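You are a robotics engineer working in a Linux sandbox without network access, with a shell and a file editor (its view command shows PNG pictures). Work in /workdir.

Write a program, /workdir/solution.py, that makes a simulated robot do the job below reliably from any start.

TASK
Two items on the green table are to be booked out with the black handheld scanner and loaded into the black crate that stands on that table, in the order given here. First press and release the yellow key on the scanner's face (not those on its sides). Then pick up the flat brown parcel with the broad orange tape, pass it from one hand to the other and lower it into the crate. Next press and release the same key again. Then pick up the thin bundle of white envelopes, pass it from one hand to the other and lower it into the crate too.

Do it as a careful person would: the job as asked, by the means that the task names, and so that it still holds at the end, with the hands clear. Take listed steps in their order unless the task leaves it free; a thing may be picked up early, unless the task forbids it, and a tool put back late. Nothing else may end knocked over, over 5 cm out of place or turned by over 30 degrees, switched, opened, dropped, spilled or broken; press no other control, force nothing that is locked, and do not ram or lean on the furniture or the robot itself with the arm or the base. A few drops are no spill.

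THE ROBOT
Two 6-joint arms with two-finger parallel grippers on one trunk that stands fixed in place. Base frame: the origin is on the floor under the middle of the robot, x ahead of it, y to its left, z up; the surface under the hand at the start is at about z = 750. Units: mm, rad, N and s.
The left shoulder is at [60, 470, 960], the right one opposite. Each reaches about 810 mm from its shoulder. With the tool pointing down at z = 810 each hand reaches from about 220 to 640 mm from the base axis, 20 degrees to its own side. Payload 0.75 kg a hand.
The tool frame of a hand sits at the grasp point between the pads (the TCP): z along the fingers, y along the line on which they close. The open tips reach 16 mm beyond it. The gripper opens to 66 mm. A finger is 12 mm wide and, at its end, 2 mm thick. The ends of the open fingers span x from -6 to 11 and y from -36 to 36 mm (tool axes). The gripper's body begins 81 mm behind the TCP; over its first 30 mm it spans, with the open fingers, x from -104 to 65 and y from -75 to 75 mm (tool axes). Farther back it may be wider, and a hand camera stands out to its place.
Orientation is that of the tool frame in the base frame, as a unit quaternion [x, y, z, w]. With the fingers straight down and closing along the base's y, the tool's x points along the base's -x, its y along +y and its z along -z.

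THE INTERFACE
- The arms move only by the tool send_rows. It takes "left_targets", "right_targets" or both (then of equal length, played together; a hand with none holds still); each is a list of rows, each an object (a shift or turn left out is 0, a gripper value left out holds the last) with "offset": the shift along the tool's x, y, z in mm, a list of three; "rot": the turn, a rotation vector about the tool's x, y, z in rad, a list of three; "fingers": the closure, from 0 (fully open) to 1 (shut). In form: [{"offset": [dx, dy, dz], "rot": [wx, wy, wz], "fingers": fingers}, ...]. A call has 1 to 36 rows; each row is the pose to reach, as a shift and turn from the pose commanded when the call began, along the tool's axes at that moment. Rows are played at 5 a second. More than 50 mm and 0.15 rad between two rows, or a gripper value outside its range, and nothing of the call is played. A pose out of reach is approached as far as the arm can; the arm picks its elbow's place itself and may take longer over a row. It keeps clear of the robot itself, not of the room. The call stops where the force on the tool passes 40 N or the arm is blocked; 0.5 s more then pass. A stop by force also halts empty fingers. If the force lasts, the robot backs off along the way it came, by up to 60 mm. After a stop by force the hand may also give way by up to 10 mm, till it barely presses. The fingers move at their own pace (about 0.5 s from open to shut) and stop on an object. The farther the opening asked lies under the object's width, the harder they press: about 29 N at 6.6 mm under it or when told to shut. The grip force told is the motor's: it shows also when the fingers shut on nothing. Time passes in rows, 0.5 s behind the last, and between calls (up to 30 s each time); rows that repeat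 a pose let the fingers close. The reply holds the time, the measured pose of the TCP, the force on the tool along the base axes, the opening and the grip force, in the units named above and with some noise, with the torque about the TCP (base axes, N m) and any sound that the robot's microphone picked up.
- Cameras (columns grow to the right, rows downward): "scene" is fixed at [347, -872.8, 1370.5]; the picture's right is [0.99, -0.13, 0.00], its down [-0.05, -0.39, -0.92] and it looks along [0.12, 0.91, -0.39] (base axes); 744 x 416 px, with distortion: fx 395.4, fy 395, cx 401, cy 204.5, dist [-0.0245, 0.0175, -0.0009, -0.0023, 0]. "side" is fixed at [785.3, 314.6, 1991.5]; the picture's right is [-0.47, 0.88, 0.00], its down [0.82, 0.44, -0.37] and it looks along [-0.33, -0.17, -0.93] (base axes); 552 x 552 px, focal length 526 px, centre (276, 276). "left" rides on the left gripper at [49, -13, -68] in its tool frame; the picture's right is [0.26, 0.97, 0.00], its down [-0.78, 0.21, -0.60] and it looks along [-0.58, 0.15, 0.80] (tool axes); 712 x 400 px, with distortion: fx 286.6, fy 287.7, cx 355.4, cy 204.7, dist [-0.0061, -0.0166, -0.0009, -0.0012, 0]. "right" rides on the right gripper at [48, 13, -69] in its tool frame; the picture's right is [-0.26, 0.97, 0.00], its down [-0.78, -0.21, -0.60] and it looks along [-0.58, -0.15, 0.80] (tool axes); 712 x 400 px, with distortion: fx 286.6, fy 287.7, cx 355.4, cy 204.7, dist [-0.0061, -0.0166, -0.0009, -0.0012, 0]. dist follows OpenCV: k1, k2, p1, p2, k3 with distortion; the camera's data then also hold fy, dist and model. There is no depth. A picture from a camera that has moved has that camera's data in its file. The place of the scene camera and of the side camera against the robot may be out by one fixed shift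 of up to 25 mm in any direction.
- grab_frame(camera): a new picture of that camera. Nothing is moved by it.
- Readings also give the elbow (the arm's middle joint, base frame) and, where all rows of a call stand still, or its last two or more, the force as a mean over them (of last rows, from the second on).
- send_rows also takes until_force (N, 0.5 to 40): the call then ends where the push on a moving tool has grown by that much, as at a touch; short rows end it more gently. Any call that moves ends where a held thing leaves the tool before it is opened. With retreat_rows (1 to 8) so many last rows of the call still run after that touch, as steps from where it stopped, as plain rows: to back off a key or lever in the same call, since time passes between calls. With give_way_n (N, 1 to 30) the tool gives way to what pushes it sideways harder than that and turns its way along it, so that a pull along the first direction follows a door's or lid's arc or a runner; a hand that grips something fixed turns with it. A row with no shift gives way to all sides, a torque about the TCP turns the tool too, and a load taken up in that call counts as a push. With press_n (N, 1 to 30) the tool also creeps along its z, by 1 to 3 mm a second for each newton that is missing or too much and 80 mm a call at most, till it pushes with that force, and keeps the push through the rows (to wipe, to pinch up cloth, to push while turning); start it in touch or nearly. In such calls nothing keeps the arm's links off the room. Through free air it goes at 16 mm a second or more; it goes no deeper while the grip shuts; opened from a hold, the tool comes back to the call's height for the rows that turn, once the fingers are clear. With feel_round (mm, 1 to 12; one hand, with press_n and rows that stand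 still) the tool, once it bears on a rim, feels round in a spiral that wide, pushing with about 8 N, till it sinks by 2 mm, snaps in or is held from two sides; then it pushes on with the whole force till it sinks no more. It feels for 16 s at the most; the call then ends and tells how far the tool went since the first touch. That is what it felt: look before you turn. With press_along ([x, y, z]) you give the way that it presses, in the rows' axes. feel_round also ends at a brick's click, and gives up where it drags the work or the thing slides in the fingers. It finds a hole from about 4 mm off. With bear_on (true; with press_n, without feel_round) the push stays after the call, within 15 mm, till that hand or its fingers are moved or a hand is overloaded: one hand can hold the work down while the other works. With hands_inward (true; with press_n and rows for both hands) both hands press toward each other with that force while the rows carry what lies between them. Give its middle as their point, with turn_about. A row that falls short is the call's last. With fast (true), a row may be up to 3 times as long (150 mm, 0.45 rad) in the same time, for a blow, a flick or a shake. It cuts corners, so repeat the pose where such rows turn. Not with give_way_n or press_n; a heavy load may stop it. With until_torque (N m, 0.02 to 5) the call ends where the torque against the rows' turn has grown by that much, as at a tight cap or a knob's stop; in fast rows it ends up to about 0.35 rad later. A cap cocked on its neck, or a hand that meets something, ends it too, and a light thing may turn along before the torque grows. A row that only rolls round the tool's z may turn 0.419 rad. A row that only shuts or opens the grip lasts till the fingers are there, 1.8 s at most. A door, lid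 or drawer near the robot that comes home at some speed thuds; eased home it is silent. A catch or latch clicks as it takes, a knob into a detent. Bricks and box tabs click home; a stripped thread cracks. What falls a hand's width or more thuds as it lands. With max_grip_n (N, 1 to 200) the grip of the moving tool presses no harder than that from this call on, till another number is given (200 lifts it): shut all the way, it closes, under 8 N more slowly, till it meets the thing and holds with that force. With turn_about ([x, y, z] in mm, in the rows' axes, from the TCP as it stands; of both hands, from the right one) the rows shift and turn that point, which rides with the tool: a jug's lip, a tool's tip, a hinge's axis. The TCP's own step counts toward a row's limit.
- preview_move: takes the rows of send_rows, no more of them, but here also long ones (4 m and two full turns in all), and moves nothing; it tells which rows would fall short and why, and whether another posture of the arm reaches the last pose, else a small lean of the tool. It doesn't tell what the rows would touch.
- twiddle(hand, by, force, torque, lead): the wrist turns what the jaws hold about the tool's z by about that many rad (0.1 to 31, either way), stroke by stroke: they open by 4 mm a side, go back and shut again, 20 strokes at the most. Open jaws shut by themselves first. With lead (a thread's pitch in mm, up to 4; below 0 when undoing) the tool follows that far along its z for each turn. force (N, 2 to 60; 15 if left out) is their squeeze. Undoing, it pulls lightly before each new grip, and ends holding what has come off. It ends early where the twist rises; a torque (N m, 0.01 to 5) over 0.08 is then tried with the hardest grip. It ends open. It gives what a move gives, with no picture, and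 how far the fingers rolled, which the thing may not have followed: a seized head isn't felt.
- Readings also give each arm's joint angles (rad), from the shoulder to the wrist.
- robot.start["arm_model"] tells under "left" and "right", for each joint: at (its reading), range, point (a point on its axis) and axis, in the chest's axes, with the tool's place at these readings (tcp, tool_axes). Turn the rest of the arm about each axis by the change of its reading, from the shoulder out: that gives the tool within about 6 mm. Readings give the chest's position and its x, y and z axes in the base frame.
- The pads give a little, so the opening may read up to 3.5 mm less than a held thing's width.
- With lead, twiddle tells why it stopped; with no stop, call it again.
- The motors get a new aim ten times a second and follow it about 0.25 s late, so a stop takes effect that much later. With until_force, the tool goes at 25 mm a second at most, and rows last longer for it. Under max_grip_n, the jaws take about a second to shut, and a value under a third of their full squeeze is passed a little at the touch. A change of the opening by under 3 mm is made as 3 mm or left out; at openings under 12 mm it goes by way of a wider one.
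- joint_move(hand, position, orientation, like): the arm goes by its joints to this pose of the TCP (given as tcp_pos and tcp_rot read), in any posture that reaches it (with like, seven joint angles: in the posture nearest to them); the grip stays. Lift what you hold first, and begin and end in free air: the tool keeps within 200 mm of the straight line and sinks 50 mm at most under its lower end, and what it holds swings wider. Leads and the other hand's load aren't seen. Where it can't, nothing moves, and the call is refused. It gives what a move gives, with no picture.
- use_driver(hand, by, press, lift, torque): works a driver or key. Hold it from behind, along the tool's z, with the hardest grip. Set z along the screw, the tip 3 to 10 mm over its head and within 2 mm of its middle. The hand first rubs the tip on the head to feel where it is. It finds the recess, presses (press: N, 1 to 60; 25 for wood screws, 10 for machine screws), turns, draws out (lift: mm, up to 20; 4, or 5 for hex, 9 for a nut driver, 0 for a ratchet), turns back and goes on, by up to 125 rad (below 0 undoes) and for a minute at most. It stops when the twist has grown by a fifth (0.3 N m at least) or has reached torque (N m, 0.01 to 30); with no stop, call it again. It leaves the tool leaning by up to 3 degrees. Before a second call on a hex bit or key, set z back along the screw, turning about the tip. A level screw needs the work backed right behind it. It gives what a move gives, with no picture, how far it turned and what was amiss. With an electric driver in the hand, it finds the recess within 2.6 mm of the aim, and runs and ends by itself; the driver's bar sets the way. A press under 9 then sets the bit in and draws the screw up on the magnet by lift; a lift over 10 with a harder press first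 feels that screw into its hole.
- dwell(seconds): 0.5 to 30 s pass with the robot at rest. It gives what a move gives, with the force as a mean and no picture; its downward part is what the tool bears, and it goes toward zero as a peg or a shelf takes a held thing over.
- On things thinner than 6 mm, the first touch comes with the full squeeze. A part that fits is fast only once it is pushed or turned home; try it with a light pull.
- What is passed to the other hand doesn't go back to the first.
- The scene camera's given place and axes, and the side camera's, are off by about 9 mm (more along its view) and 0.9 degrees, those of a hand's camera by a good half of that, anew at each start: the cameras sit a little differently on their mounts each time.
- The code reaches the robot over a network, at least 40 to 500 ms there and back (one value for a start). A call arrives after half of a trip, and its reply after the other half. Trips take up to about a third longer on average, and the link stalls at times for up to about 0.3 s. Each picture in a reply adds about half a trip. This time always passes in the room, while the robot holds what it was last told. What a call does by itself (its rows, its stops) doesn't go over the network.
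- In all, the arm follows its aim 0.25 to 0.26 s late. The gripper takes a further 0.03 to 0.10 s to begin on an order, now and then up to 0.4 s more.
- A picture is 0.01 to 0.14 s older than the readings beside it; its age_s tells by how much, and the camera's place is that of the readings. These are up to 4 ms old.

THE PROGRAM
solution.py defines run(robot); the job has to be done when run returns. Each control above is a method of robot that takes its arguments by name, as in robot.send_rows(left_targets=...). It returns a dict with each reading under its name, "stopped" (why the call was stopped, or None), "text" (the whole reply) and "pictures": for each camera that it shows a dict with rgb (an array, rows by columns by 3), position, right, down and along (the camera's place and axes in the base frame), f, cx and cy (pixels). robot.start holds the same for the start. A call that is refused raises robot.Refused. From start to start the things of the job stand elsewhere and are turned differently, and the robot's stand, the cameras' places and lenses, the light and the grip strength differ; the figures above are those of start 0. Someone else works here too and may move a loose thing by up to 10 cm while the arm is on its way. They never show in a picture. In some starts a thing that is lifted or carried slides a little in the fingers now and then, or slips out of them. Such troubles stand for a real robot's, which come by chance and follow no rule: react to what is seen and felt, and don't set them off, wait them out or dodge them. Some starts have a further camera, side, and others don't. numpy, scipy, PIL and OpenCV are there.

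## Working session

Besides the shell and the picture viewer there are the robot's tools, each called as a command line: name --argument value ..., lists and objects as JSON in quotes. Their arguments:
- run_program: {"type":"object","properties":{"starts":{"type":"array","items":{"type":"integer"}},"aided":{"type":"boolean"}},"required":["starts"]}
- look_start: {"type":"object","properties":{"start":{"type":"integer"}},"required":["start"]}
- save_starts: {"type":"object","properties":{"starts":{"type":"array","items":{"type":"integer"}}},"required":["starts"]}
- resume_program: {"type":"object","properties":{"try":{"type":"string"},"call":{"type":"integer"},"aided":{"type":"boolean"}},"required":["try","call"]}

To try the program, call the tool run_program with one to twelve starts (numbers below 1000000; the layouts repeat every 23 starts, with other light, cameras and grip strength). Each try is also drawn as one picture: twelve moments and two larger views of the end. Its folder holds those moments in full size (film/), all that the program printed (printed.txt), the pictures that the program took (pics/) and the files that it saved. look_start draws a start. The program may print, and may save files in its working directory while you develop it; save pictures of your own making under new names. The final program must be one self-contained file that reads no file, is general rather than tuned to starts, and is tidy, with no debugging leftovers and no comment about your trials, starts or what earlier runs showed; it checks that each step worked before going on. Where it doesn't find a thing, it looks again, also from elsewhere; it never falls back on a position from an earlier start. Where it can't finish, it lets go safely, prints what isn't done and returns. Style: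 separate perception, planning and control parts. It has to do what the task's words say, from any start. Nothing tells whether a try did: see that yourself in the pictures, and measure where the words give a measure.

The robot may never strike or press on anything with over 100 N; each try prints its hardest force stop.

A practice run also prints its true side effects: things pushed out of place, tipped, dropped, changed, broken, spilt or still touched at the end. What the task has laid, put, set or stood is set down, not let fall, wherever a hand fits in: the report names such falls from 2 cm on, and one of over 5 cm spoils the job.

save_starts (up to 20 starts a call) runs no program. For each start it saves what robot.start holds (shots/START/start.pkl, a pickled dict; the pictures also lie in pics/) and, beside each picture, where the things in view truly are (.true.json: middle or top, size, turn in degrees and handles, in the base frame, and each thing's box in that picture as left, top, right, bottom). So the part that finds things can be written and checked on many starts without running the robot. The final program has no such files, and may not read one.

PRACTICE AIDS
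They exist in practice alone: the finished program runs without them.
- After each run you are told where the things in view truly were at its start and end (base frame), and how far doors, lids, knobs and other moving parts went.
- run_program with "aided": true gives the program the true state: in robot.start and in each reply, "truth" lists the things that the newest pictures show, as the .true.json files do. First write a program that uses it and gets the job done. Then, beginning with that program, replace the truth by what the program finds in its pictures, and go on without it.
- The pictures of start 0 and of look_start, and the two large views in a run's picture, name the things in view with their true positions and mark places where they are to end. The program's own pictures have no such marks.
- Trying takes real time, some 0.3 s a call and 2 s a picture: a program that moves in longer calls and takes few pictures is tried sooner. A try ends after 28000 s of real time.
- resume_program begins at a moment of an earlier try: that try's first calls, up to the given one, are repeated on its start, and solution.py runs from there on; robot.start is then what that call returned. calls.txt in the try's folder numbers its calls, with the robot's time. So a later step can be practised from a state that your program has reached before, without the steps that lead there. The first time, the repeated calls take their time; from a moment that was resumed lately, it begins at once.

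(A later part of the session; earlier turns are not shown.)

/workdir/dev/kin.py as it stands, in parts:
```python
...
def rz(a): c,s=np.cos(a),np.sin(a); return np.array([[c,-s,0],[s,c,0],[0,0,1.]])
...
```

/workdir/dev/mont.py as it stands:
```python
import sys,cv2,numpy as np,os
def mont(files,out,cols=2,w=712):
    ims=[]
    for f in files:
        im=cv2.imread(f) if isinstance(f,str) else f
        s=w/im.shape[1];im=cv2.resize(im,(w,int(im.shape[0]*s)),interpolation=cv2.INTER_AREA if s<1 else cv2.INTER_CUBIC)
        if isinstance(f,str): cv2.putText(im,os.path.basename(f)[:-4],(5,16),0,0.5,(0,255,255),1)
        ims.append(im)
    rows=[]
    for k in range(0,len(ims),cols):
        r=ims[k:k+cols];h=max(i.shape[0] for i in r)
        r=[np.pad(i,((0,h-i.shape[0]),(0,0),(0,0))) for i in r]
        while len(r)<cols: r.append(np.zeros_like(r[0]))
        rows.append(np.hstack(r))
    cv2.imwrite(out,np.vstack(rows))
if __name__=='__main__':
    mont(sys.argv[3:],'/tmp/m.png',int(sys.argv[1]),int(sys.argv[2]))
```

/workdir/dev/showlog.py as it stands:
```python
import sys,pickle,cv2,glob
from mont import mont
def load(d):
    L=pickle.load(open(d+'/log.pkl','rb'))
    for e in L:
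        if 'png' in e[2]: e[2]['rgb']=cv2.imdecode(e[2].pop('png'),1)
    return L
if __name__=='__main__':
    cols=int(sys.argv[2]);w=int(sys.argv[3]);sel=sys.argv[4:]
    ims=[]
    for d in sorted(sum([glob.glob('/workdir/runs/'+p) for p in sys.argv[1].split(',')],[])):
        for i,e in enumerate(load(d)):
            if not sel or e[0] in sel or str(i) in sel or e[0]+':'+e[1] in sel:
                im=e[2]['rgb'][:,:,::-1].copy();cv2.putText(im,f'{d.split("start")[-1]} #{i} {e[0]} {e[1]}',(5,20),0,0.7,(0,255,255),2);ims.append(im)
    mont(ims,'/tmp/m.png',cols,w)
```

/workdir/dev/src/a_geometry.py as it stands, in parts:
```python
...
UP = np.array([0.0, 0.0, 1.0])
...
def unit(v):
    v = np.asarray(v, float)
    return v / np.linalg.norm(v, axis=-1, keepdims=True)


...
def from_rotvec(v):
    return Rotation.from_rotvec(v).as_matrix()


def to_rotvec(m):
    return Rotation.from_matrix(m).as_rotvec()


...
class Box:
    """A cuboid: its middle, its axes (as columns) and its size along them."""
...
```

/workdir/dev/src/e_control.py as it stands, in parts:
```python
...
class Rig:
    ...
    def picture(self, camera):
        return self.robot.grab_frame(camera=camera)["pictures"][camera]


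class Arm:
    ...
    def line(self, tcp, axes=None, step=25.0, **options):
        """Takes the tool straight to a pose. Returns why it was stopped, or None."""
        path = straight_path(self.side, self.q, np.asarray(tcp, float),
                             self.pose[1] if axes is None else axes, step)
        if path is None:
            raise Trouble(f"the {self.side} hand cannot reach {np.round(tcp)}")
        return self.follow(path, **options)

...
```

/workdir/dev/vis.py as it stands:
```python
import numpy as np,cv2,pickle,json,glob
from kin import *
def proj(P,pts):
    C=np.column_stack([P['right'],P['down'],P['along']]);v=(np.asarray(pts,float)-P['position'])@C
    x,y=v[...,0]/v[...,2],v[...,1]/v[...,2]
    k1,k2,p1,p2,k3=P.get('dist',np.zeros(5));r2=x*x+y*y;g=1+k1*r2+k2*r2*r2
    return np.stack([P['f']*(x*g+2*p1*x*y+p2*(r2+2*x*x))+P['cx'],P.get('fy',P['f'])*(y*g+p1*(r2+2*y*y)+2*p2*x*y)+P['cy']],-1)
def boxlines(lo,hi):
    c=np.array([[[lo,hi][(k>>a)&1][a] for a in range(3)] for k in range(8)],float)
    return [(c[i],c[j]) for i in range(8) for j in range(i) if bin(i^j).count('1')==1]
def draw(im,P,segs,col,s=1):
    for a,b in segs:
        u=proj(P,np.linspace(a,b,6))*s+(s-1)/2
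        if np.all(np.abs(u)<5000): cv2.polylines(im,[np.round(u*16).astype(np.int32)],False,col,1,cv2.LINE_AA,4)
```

View /tmp/m.png

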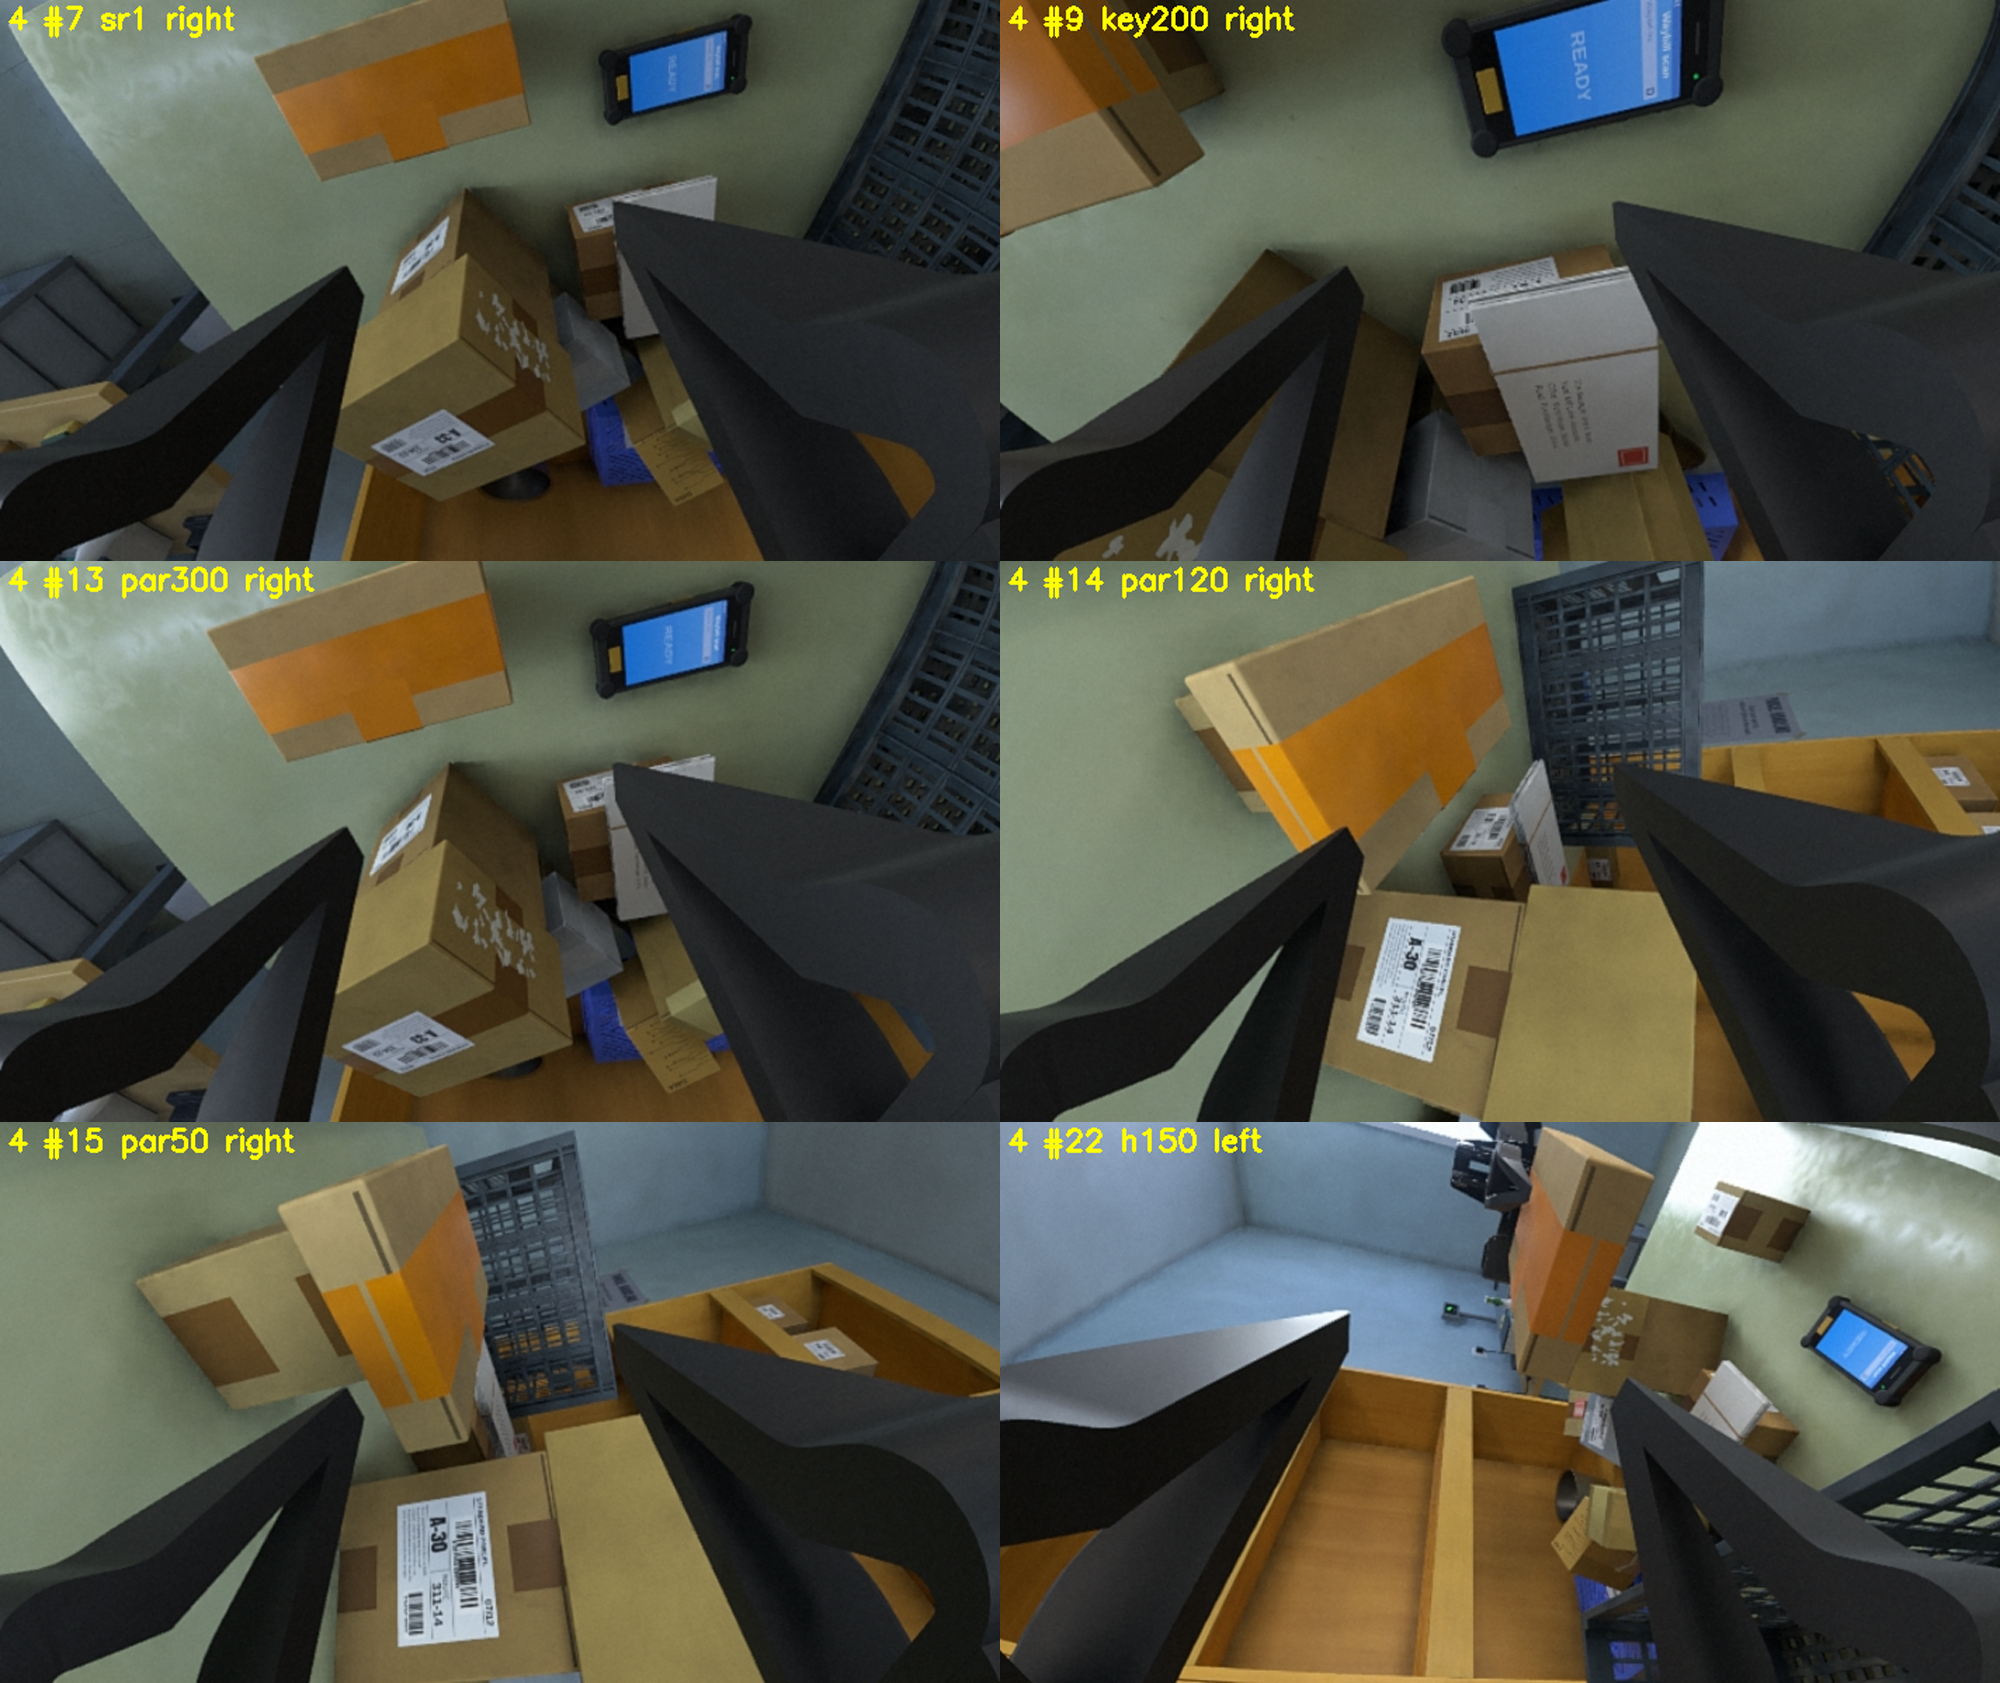

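```bash
cd /workdir/dev; cat > ov.py <<'EOF'
import sys,glob,cv2,numpy as np
from showlog import load
from vis import proj,boxlines,draw
from kin import rz
from mont import mont
ims=[];sel=sys.argv[4:]
for d in sorted(sum([glob.glob('/workdir/runs/'+p) for p in sys.argv[1].split(',')],[])):
    for i,e in enumerate(load(d)):
        if e[0] in sel or e[0]+':'+e[1] in sel:
            im=e[2]['rgb'][:,:,::-1].copy();T=e[5];k=np.array(T['front scan key']['centre'])
            T['scanner']={'centre':k+[0,59,-10],'size':[80,160,21],'yaw':0};T['key']={'centre':k,'size':[22,11,2],'yaw':0}
            for t in T.values():
                if 'size' in t:
                    h=np.array(t['size'])/2;R=rz(np.radians(t['yaw']))
                    segs=[(t['centre']+R@a,t['centre']+R@b) for a,b in boxlines(-h,h)]
                    segs=[s for s in segs if min((np.array(s)-e[2]['position'])@e[2]['along'])>30]
                    draw(im,e[2],segs,(0,0,255))
            cv2.putText(im,f'{d.split("start")[-1]} #{i} {e[0]} {e[1]}',(5,20),0,0.7,(0,255,255),2);ims.append(im)
mont(ims,'/tmp/m.png',int(sys.argv[2]),int(sys.argv[3]))
EOF
python3 ov.py '014_*' 3 660 sr1 key200 key45 par120 par50 sl2
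```

```text
(no output)
```

View /tmp/m.png

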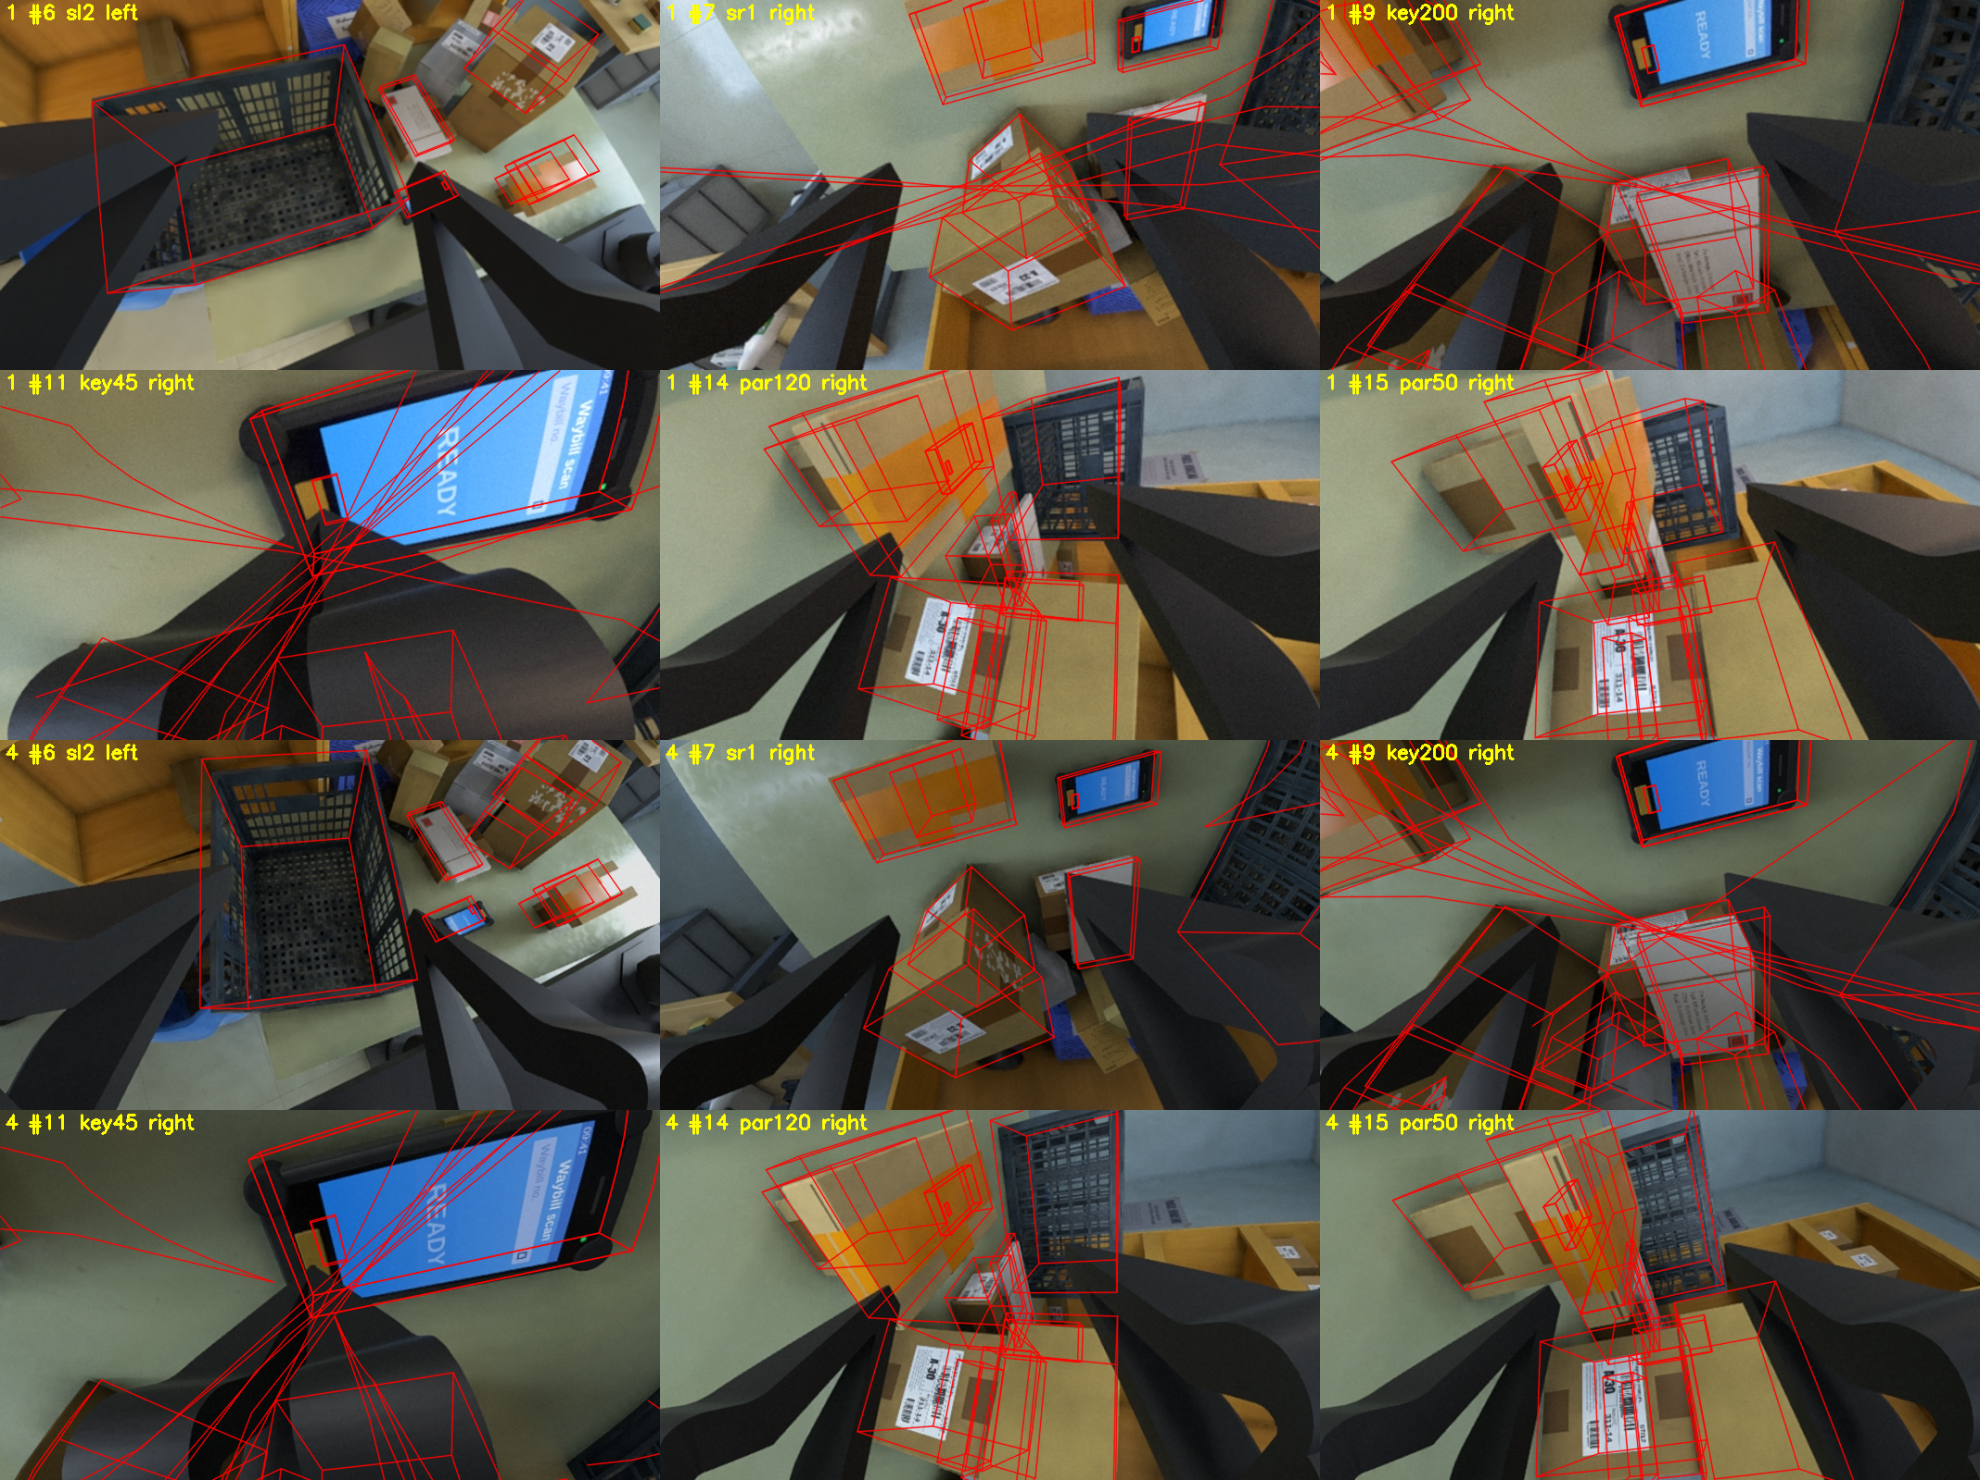

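```bash
cd /workdir/dev; cat > study.py <<'EOF'
import sys,glob,cv2,numpy as np,pickle
from showlog import load
exec(''.join(open(f'src/{n}.py').read() for n in ('a_geometry','b_kinematics')))
from vis import proj
np.set_printoptions(precision=1,suppress=True,linewidth=170)
def rect(P,z,x0,x1,y0,y1,s):
    X,Y=np.meshgrid(np.arange(x0,x1,s),np.arange(y1,y0,-s));u=proj(P,np.stack([X,Y,X*0+z],-1)).astype(np.float32)
    return cv2.remap(P['rgb'],u[...,0],u[...,1],cv2.INTER_CUBIC)
if __name__=='__main__':
    from mont import mont
    ims=[]
    for d in ('014_start1','014_start4'):
        for e in load('../runs/'+d):
            T=e[5];k=np.array(T['front scan key']['centre'])
            if e[0]=='key100': ims.append(rect(e[2],770,k[0]-90,k[0]+90,k[1]-30,k[1]+150,.25))
            if e[0]=='par300':
                c=T['orange-taped parcel']['centre'];ims.append(rect(e[2],905.5,c[0]-120,c[0]+120,c[1]-120,c[1]+120,1/3))
            if e[0]=='key200':
                c=T['bundle of envelopes']['centre'];ims.append(rect(e[2],855,c[0]-144,c[0]+144,c[1]-144,c[1]+144,.4))
    mont([i[:,:,::-1].copy() for i in ims],'/tmp/m.png',3,720)
EOF
python3 study.py
```

```text
(no output)
```

View /tmp/m.png

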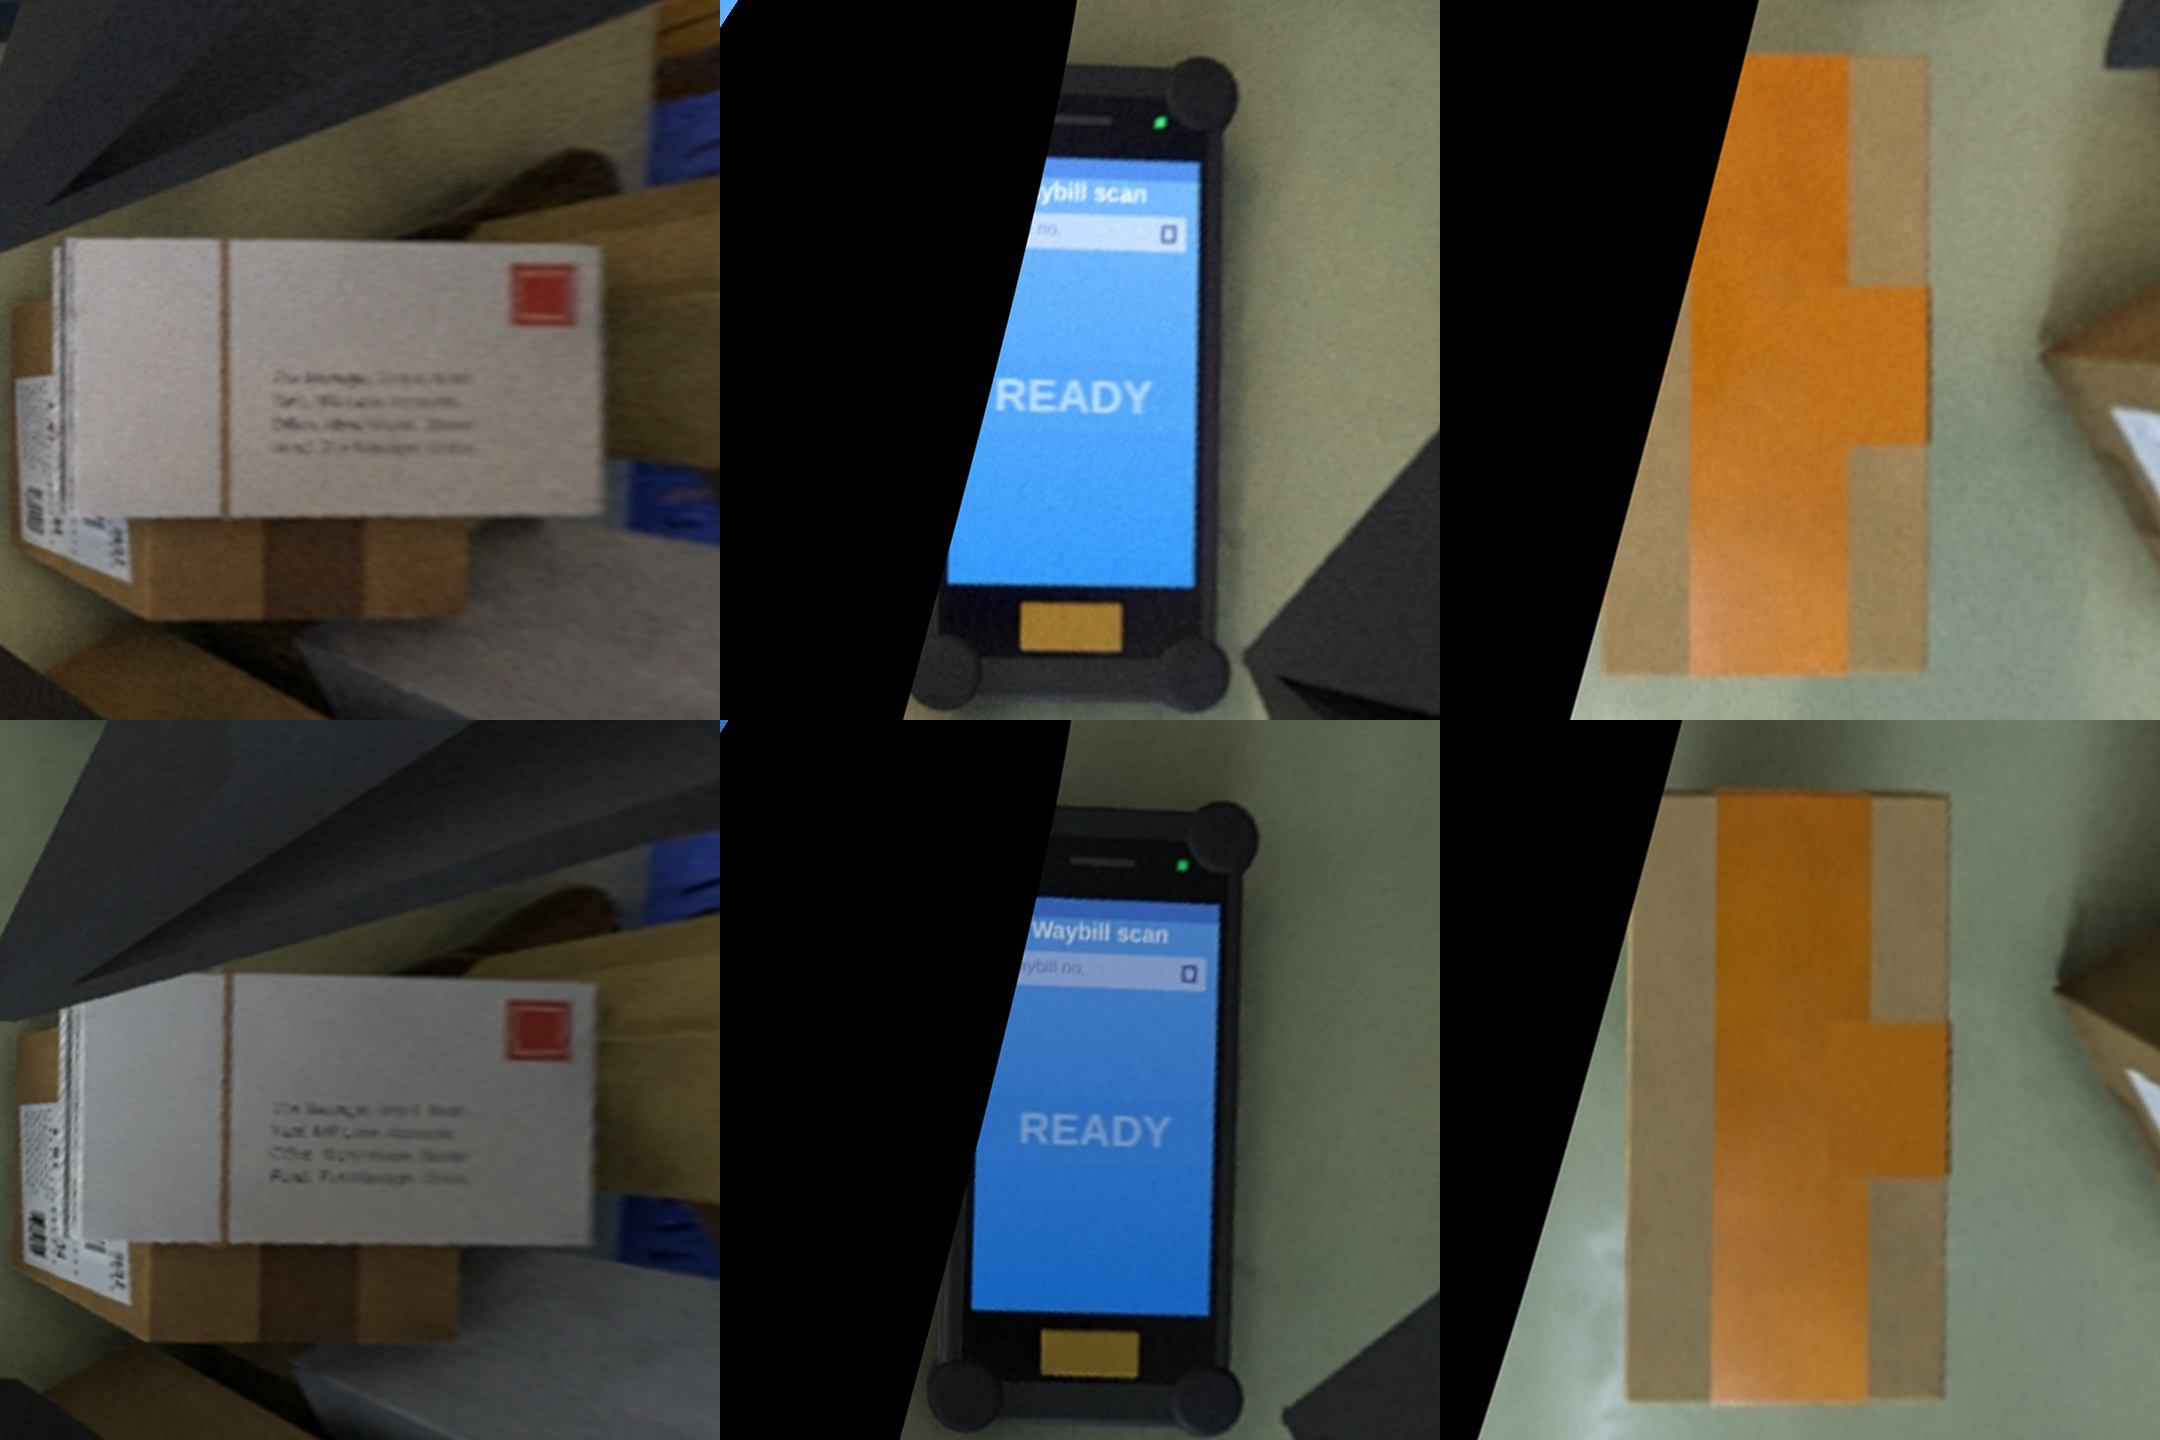

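```bash
cd /workdir/dev; cat > fing.py <<'EOF'
from study import *
from mont import mont
import json
def tool_cam(P,r,h):
    R=Rotation.from_quat(r[h+'_tcp_rot']).as_matrix();p=np.array(r[h+'_tcp_pos'])
    Q=dict(P);Q['position']=(np.array(P['position'])-p)@R
    for k in ('right','down','along'): Q[k]=np.array(P[k])@R
    return Q
if __name__=='__main__':
    ims=[]
    for h in ('left','right'):
        cs=[]
        for i in range(40):
            s=pickle.load(open(f'../shots/{i}/start.pkl','rb'));Q=tool_cam(s['pictures'][h],s,h)
            cs.append(list(Q['position'])+list(np.array(Q['along'])*100)+[Q['f'],Q['cx'],Q['cy'],Q['rgb'].shape[1],Q['rgb'].shape[0]])
            if i<4:
                im=cv2.resize(Q['rgb'][60:300,180:540,::-1],None,fx=2,fy=2,interpolation=cv2.INTER_CUBIC);im=(255*(im/255.)**.6).astype(np.uint8)
                for x in (-6,6):
                    for y in (-33,33):
                        u=(proj(Q,[x,y,16])-[180,60])*2;cv2.circle(im,tuple(u.astype(int)),3,(0,0,255),-1)
                ims.append(im)
        cs=np.array(cs);print(h,cs.mean(0),cs.std(0),cs.min(0),cs.max(0),sep='\n')
    mont(ims,'/tmp/m.png',4,500)
EOF
python3 fing.py
```

```text
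left
[ 47.8 -12.6 -69.4 -57.7  15.3  80.3 286.6 355.4 204.7 712.  400. ]
[0.5 0.3 0.4 0.1 0.1 0.1 0.  0.  0.  0.  0. ]
[ 45.8 -13.3 -69.9 -57.9  15.   80.1 286.6 355.4 204.7 712.  400. ]
[ 49.1 -11.6 -67.2 -57.5  15.5  80.4 286.6 355.4 204.7 712.  400. ]
right
[ 47.8  12.7 -69.2 -57.7 -15.3  80.2 286.6 355.4 204.7 712.  400. ]
[0.1 0.2 0.2 0.1 0.1 0.1 0.  0.  0.  0.  0. ]
[ 47.3  12.3 -69.6 -57.8 -15.5  80.1 286.6 355.4 204.7 712.  400. ]
[ 48.   13.  -68.7 -57.5 -15.1  80.4 286.6 355.4 204.7 712.  400. ]
```

View /tmp/m.png

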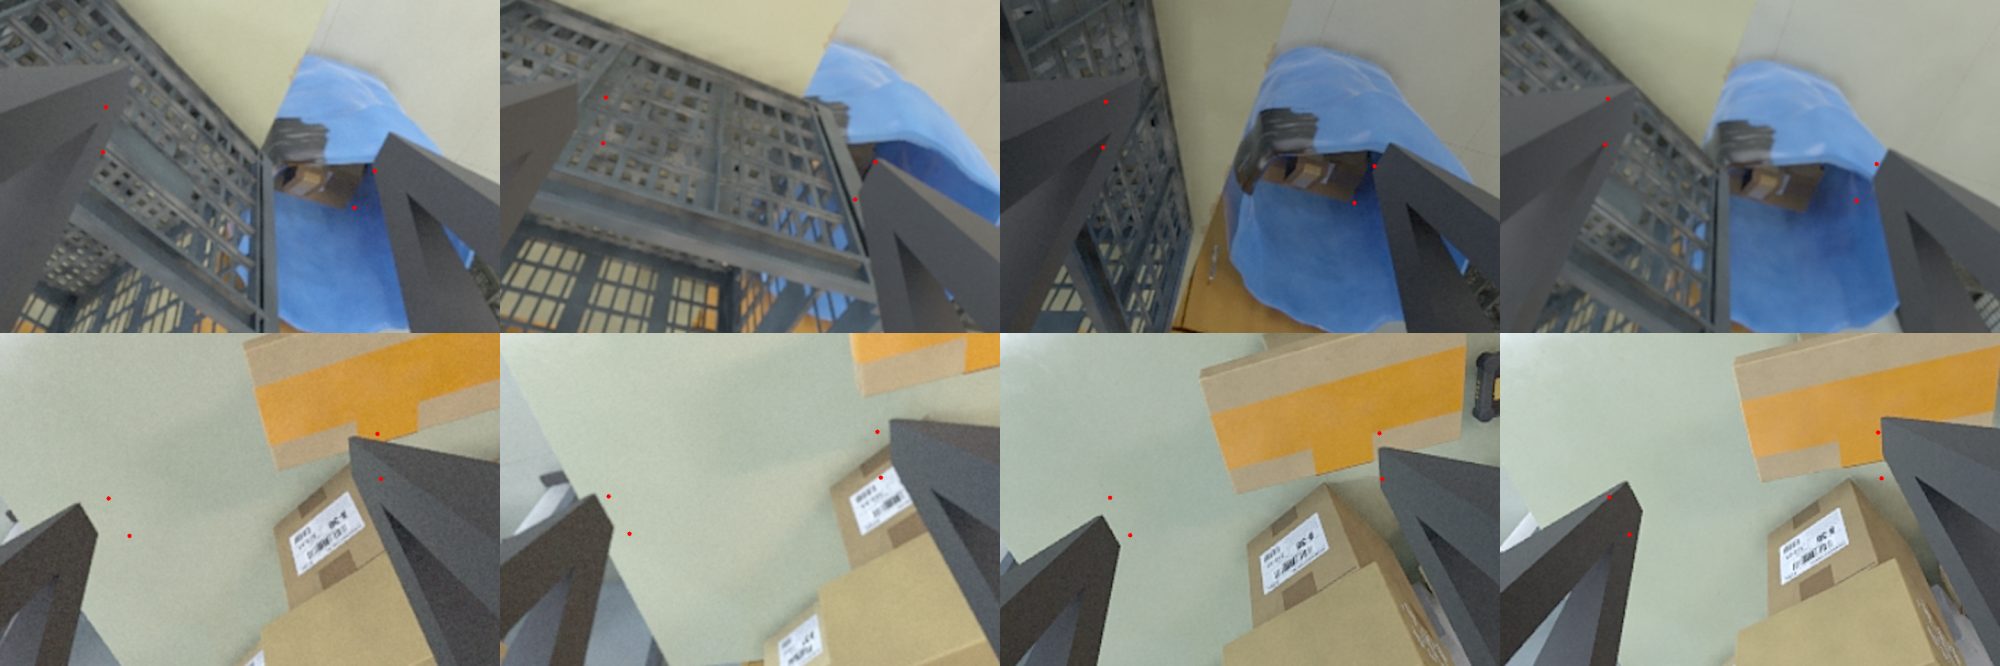

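```bash
cd /workdir/dev; cat > src/c1_fitting.py <<'EOF'
# ======================================================================================
# Perception: pictures, and fitting edge models to them
# ======================================================================================

WARM, BLUE, GREY = range(3)
FULL_STEP = 0.35


def colour_channels(rgb):
    """Logarithmic channels, whose steps depend on neither brightness nor colour cast."""
    light = cv2.GaussianBlur(rgb.astype(np.float32), (0, 0), 0.9) + 10
    red, blue = np.log(light[..., 0]), np.log(light[..., 2])
    return np.stack([red - blue, blue, np.log(light.mean(-1))], -1)


@dataclass
class View:
    """A picture and its camera. The channels are NaN where the robot's fingers hide the room."""
    rgb: np.ndarray
    channels: np.ndarray
    position: np.ndarray
    axes: np.ndarray
    matrix: np.ndarray
    distortion: np.ndarray

    @classmethod
    def of(cls, picture):
        matrix = [[picture["f"], 0, picture["cx"]], [0, picture.get("fy", picture["f"]), picture["cy"]], [0, 0, 1]]
        return cls(picture["rgb"], colour_channels(picture["rgb"]), np.array(picture["position"], float),
                   np.column_stack([picture["right"], picture["down"], picture["along"]]),
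                   np.array(matrix, float), np.array(picture.get("dist", np.zeros(5)), float))

    def project(self, points):
        """Pixels of points; NaN for those behind the camera or far to its side."""
        local = (points - self.position) @ self.axes
        depth = local[..., 2]
        depth = np.where(1.7 * depth > np.hypot(local[..., 0], local[..., 1]), depth, np.nan)
        x, y = local[..., 0] / depth, local[..., 1] / depth
        k1, k2, p1, p2, k3 = self.distortion
        r = x * x + y * y
        gain = 1 + r * (k1 + r * (k2 + r * k3))
        flat = np.stack([x * gain + 2 * p1 * x * y + p2 * (r + 2 * x * x),
                         y * gain + 2 * p2 * x * y + p1 * (r + 2 * y * y)], -1)
        return flat * self.matrix.diagonal()[:2] + self.matrix[:2, 2]

    def ray(self, pixel):
        flat = cv2.undistortPoints(np.array([[pixel]], float), self.matrix, self.distortion)
        return self.axes @ np.append(flat, 1.0)

    def sample(self, pixels, channel):
        """Values at pixels (n, m, 2) of the channel given for each of the m; NaN where not seen."""
        pixels = np.nan_to_num(pixels, nan=-9.0).astype(np.float32)
        values = cv2.remap(self.channels, pixels, None, cv2.INTER_LINEAR, borderValue=(np.nan,) * 3)
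        return values[:, np.arange(len(channel)), channel]


@dataclass
class Outline:
    """Points on a thing's edges, in its own axes, across which a channel steps up by rising.

    A point shows while its front face is turned to the camera and its back face is not."""
    points: np.ndarray
    along: np.ndarray
    rising: np.ndarray
    front: np.ndarray
    back: np.ndarray
    channel: np.ndarray

    def __add__(self, other):
        return Outline(*(np.concatenate([a, b]) for a, b in zip(vars(self).values(), vars(other).values())))

    def part(self, keep):
        return Outline(*(values[keep] for values in vars(self).values()))


def edge(a, b, rising, front, channel, spacing, back=(0, 0, 0)):
    a, b = np.array(a, float), np.array(b, float)
    count = max(2, round(np.linalg.norm(b - a) / spacing))
    points = a + (np.arange(count)[:, None] + 0.5) / count * (b - a)
    vectors = (np.tile(np.array(v, float), (count, 1)) for v in (unit(b - a), rising, front, back))
    return Outline(points, *vectors, np.full(count, channel))


def joined(outlines):
    first, *others = outlines
    return sum(others, first)


def patch(centre, half_x, half_y, channel, spacing, sign=1):
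    """The border of an upward rectangle in which the channel is higher (sign 1) or lower."""
    x, y = np.array([half_x, 0, 0.0]), np.array([0, half_y, 0.0])
    return joined(edge(centre + out - along, centre + out + along, -sign * unit(out), UP, channel, spacing)
                  for out, along in ((x, y), (-x, y), (y, x), (-y, x)))


def silhouette(size, channel, spacing, sign=1):
    """The border, from whatever side, of a box in which the channel is higher (sign 1) or lower."""
    faces = np.vstack([np.eye(3), -np.eye(3)])
    half = np.asarray(size, float) / 2
    return joined(edge((front + back - np.cross(front, back)) * half, (front + back + np.cross(front, back)) * half,
                       -sign * back, front, channel, spacing, back)
                  for front in faces for back in faces if front @ back == 0)


def moved_poses(centre, axes, changes):
    """Poses (n) that are shifted and turned by changes (n, 6) along and about the base axes."""
    return centre + changes[:, :3], from_rotvec(changes[:, 3:]) @ axes


def trace(view, outline, centres, axes):
    """For n poses: the outline's pixels (NaN where it is turned away) and the directions in the
    picture in which the channel rises."""
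    turned = np.swapaxes(axes, -1, -2)
    points = centres[:, None] + outline.points @ turned
    sight = (view.position - points) @ axes
    shows = ((sight * outline.front).sum(-1) > 0) & ((sight * outline.back).sum(-1) <= 0)
    pixels = np.where(shows[..., None], view.project(points), np.nan)
    along = view.project(points + outline.along @ turned) - pixels
    normal = unit(along[..., ::-1] * [1, -1])
    side = np.sign((sight * np.cross(outline.along, outline.rising)).sum(-1))
    return pixels, normal * side[..., None]


def match(view, outline, centres, axes, reach):
    """For n poses: how well the picture steps across the outline, within reach pixels of it."""
    pixels, normal = trace(view, outline, centres, axes)
    step = (view.sample(pixels + reach * normal, outline.channel)
            - view.sample(pixels - reach * normal, outline.channel))
    seen = np.isfinite(step).sum(-1)
    return np.nansum(np.clip(step / FULL_STEP, -0.5, 1), -1) / (seen + 0.1 * len(outline.points))


def nearest_steps(view, outline, centre, axes, reach):
    """The outline's pixels and normals at one pose, and how far along each normal a step lies
    and how full it is."""
    (pixels,), (normal,) = trace(view, outline, centre[None], axes[None])
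    offsets = np.arange(-reach - 2, reach + 3.0)
    profile = view.sample(pixels + offsets[:, None, None] * normal, outline.channel)
    slope = np.nan_to_num(profile[2:] - profile[:-2])
    before, here, after = slope[:-2], slope[1:-1], slope[2:]
    peaks = np.where((here >= before) & (here > after), here, 0)
    offsets = offsets[2:-2, None]
    best = (np.minimum(peaks, FULL_STEP) * (1 - 0.5 * np.abs(offsets) / reach)).argmax(0), np.arange(len(pixels))
    bend = np.minimum(before[best] - 2 * here[best] + after[best], -1e-6)
    distance = offsets[best[0], 0] + np.clip((before[best] - after[best]) / (2 * bend), -0.5, 0.5)
    fullness = np.clip(peaks[best] / (0.4 * FULL_STEP) - 0.25, 0, 1)
    return pixels, normal, distance, np.where(np.isfinite(profile[reach + 2]), fullness, np.nan)


@dataclass
class Fit:
    """A fitted pose, the share of the outline in sight that lies on steps, and how many points
    of it are in sight."""
    centre: np.ndarray
    axes: np.ndarray
    support: float
    seen: int


def snap(view, outline, centre, axes, prior, spread):
    """Draws a pose onto the nearest steps by robust Gauss-Newton, held to prior by spread."""
    nudges = np.diag([0.3, 0.3, 0.3, 0.003, 0.003, 0.003])
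    for reach in (8, 8, 6, 5, 4, 3, 3, 3):
        pixels, normal, distance, fullness = nearest_steps(view, outline, centre, axes, reach)
        nudged, _ = trace(view, outline, *moved_poses(centre, axes, nudges))
        slopes = np.nan_to_num(((nudged - pixels) * normal).sum(-1).T / nudges.diagonal())
        off_prior = np.concatenate([centre - prior.centre, to_rotvec(axes @ prior.axes.T)])
        change = np.zeros(6)
        for _ in range(4):
            weight = 0.15 * np.nan_to_num(fullness) / (1 + ((distance - slopes @ change) / (0.35 * reach)) ** 2)
            change = np.linalg.solve(slopes.T @ (weight[:, None] * slopes) + np.diag(spread ** -2.0),
                                     slopes.T @ (weight * distance) - off_prior / spread ** 2)
        (centre,), (axes,) = moved_poses(centre, axes, change[None])
    _, _, distance, fullness = nearest_steps(view, outline, centre, axes, 3)
    seen = int(np.isfinite(fullness).sum())
    return Fit(centre, axes, np.nansum(fullness * (np.abs(distance) < 2)) / max(seen, 1), seen)


def fit_near(view, outline, prior, spread, tries=2):
    """Fits the outline near the pose of prior, which is unsure by spread (3 shifts, 3 turns):
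    a cross-entropy search, ever sharper, and then snapping."""
    spread = np.asarray(spread, float)
    sparse = outline.part(slice(None, None, 2))
    random = np.random.default_rng(0)
    fits = []
    for _ in range(tries):
        mean, covariance = np.zeros(6), np.eye(6)
        for count, reach in ((600, 12), (250, 10), (250, 8), (200, 6), (200, 4)):
            draws = random.multivariate_normal(mean, covariance, count)
            score = match(view, sparse, *moved_poses(prior.centre, prior.axes, draws * spread), reach)
            elite = draws[np.argsort(0.004 * (draws ** 2).sum(1) - score)[:20]]
            mean, covariance = elite[:8].mean(0), 0.2 * covariance + np.cov(elite.T)
        (centre,), (axes,) = moved_poses(prior.centre, prior.axes, elite[:1] * spread)
        fits.append(snap(view, outline, centre, axes, prior, spread))
    return max(fits, key=lambda fit: fit.support * fit.seen)
EOF
cat > fing2.py <<'EOF'
from fing import *
exec(open('src/c1_fitting.py').read())
from scipy.optimize import least_squares
def fmodel(par,m):
    # m=+1 right camera (near finger y=+33)
    out=[]
    for s,(b0,t0,t1,b1) in zip((m,-m),np.reshape(par,(2,4))):
        y=33*s;F=[0,-s,0]
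        out+=[edge([b0,y,-12],[t0,y,16],[-1,0,0],F,GREY,2.5),edge([t0,y,16],[t1,y,16],[0,0,1],F,GREY,1.5),edge([t1,y,16],[b1,y,-12],[1,0,0],F,GREY,2.5)]
    return joined(out)
def show(view,out,c,R,im=None,s=2):
    if im is None: im=cv2.resize((255*(view.rgb[:,:,::-1]/255.)**.7).astype(np.uint8),None,fx=s,fy=s,interpolation=cv2.INTER_CUBIC)
    px,n,d,f=nearest_steps(view,out,c,R,3)
    for p,nn,dd,ff in zip(px,n,d,f):
        if np.isfinite(p[0]):
            col=(255,0,0) if np.isnan(ff) else (0,255,0) if ff>.5 and abs(dd)<2 else (0,0,255)
            q=(p+.5)*s-.5;cv2.circle(im,tuple(np.round(q).astype(int)),2 if s>1 else 1,col,-1);cv2.line(im,tuple(np.round(q).astype(int)),tuple(np.round(q+nn*3*s).astype(int)),col,1)
    return im
if __name__=='__main__':
    par=np.array([-14,-5,5,12,-14,-5,5,12.]);V=[]
    for i in range(40):
        s=pickle.load(open(f'../shots/{i}/start.pkl','rb'));V.append(View.of(tool_cam(s['pictures']['right'],s,'right')))
    pr=Box(np.zeros(3),np.eye(3),None);ims=[]
    for i in range(6):
        v=V[i];f=fit_near(v,fmodel(par,1),pr,[5,5,5,.001,.001,.001]);print(f.centre,f.support);ims.append(show(v,fmodel(par,1),f.centre,f.axes)[200:700,200:1250])
    mont(ims,'/tmp/m.png',2,900)
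EOF
python3 fing2.py
```

```text
[ 4.2 -6.9 -1.6] 0.6471325
[ 7.9  0.8 -6.7] 0.61580694
[  4.5   1.6 -10. ] 0.43667737
[2.4 2.5 7.6] 0.67741936
[-0.8 -7.4  1.8] 0.5501343
[-6.9 -8.1  8.5] 0.60704744
```

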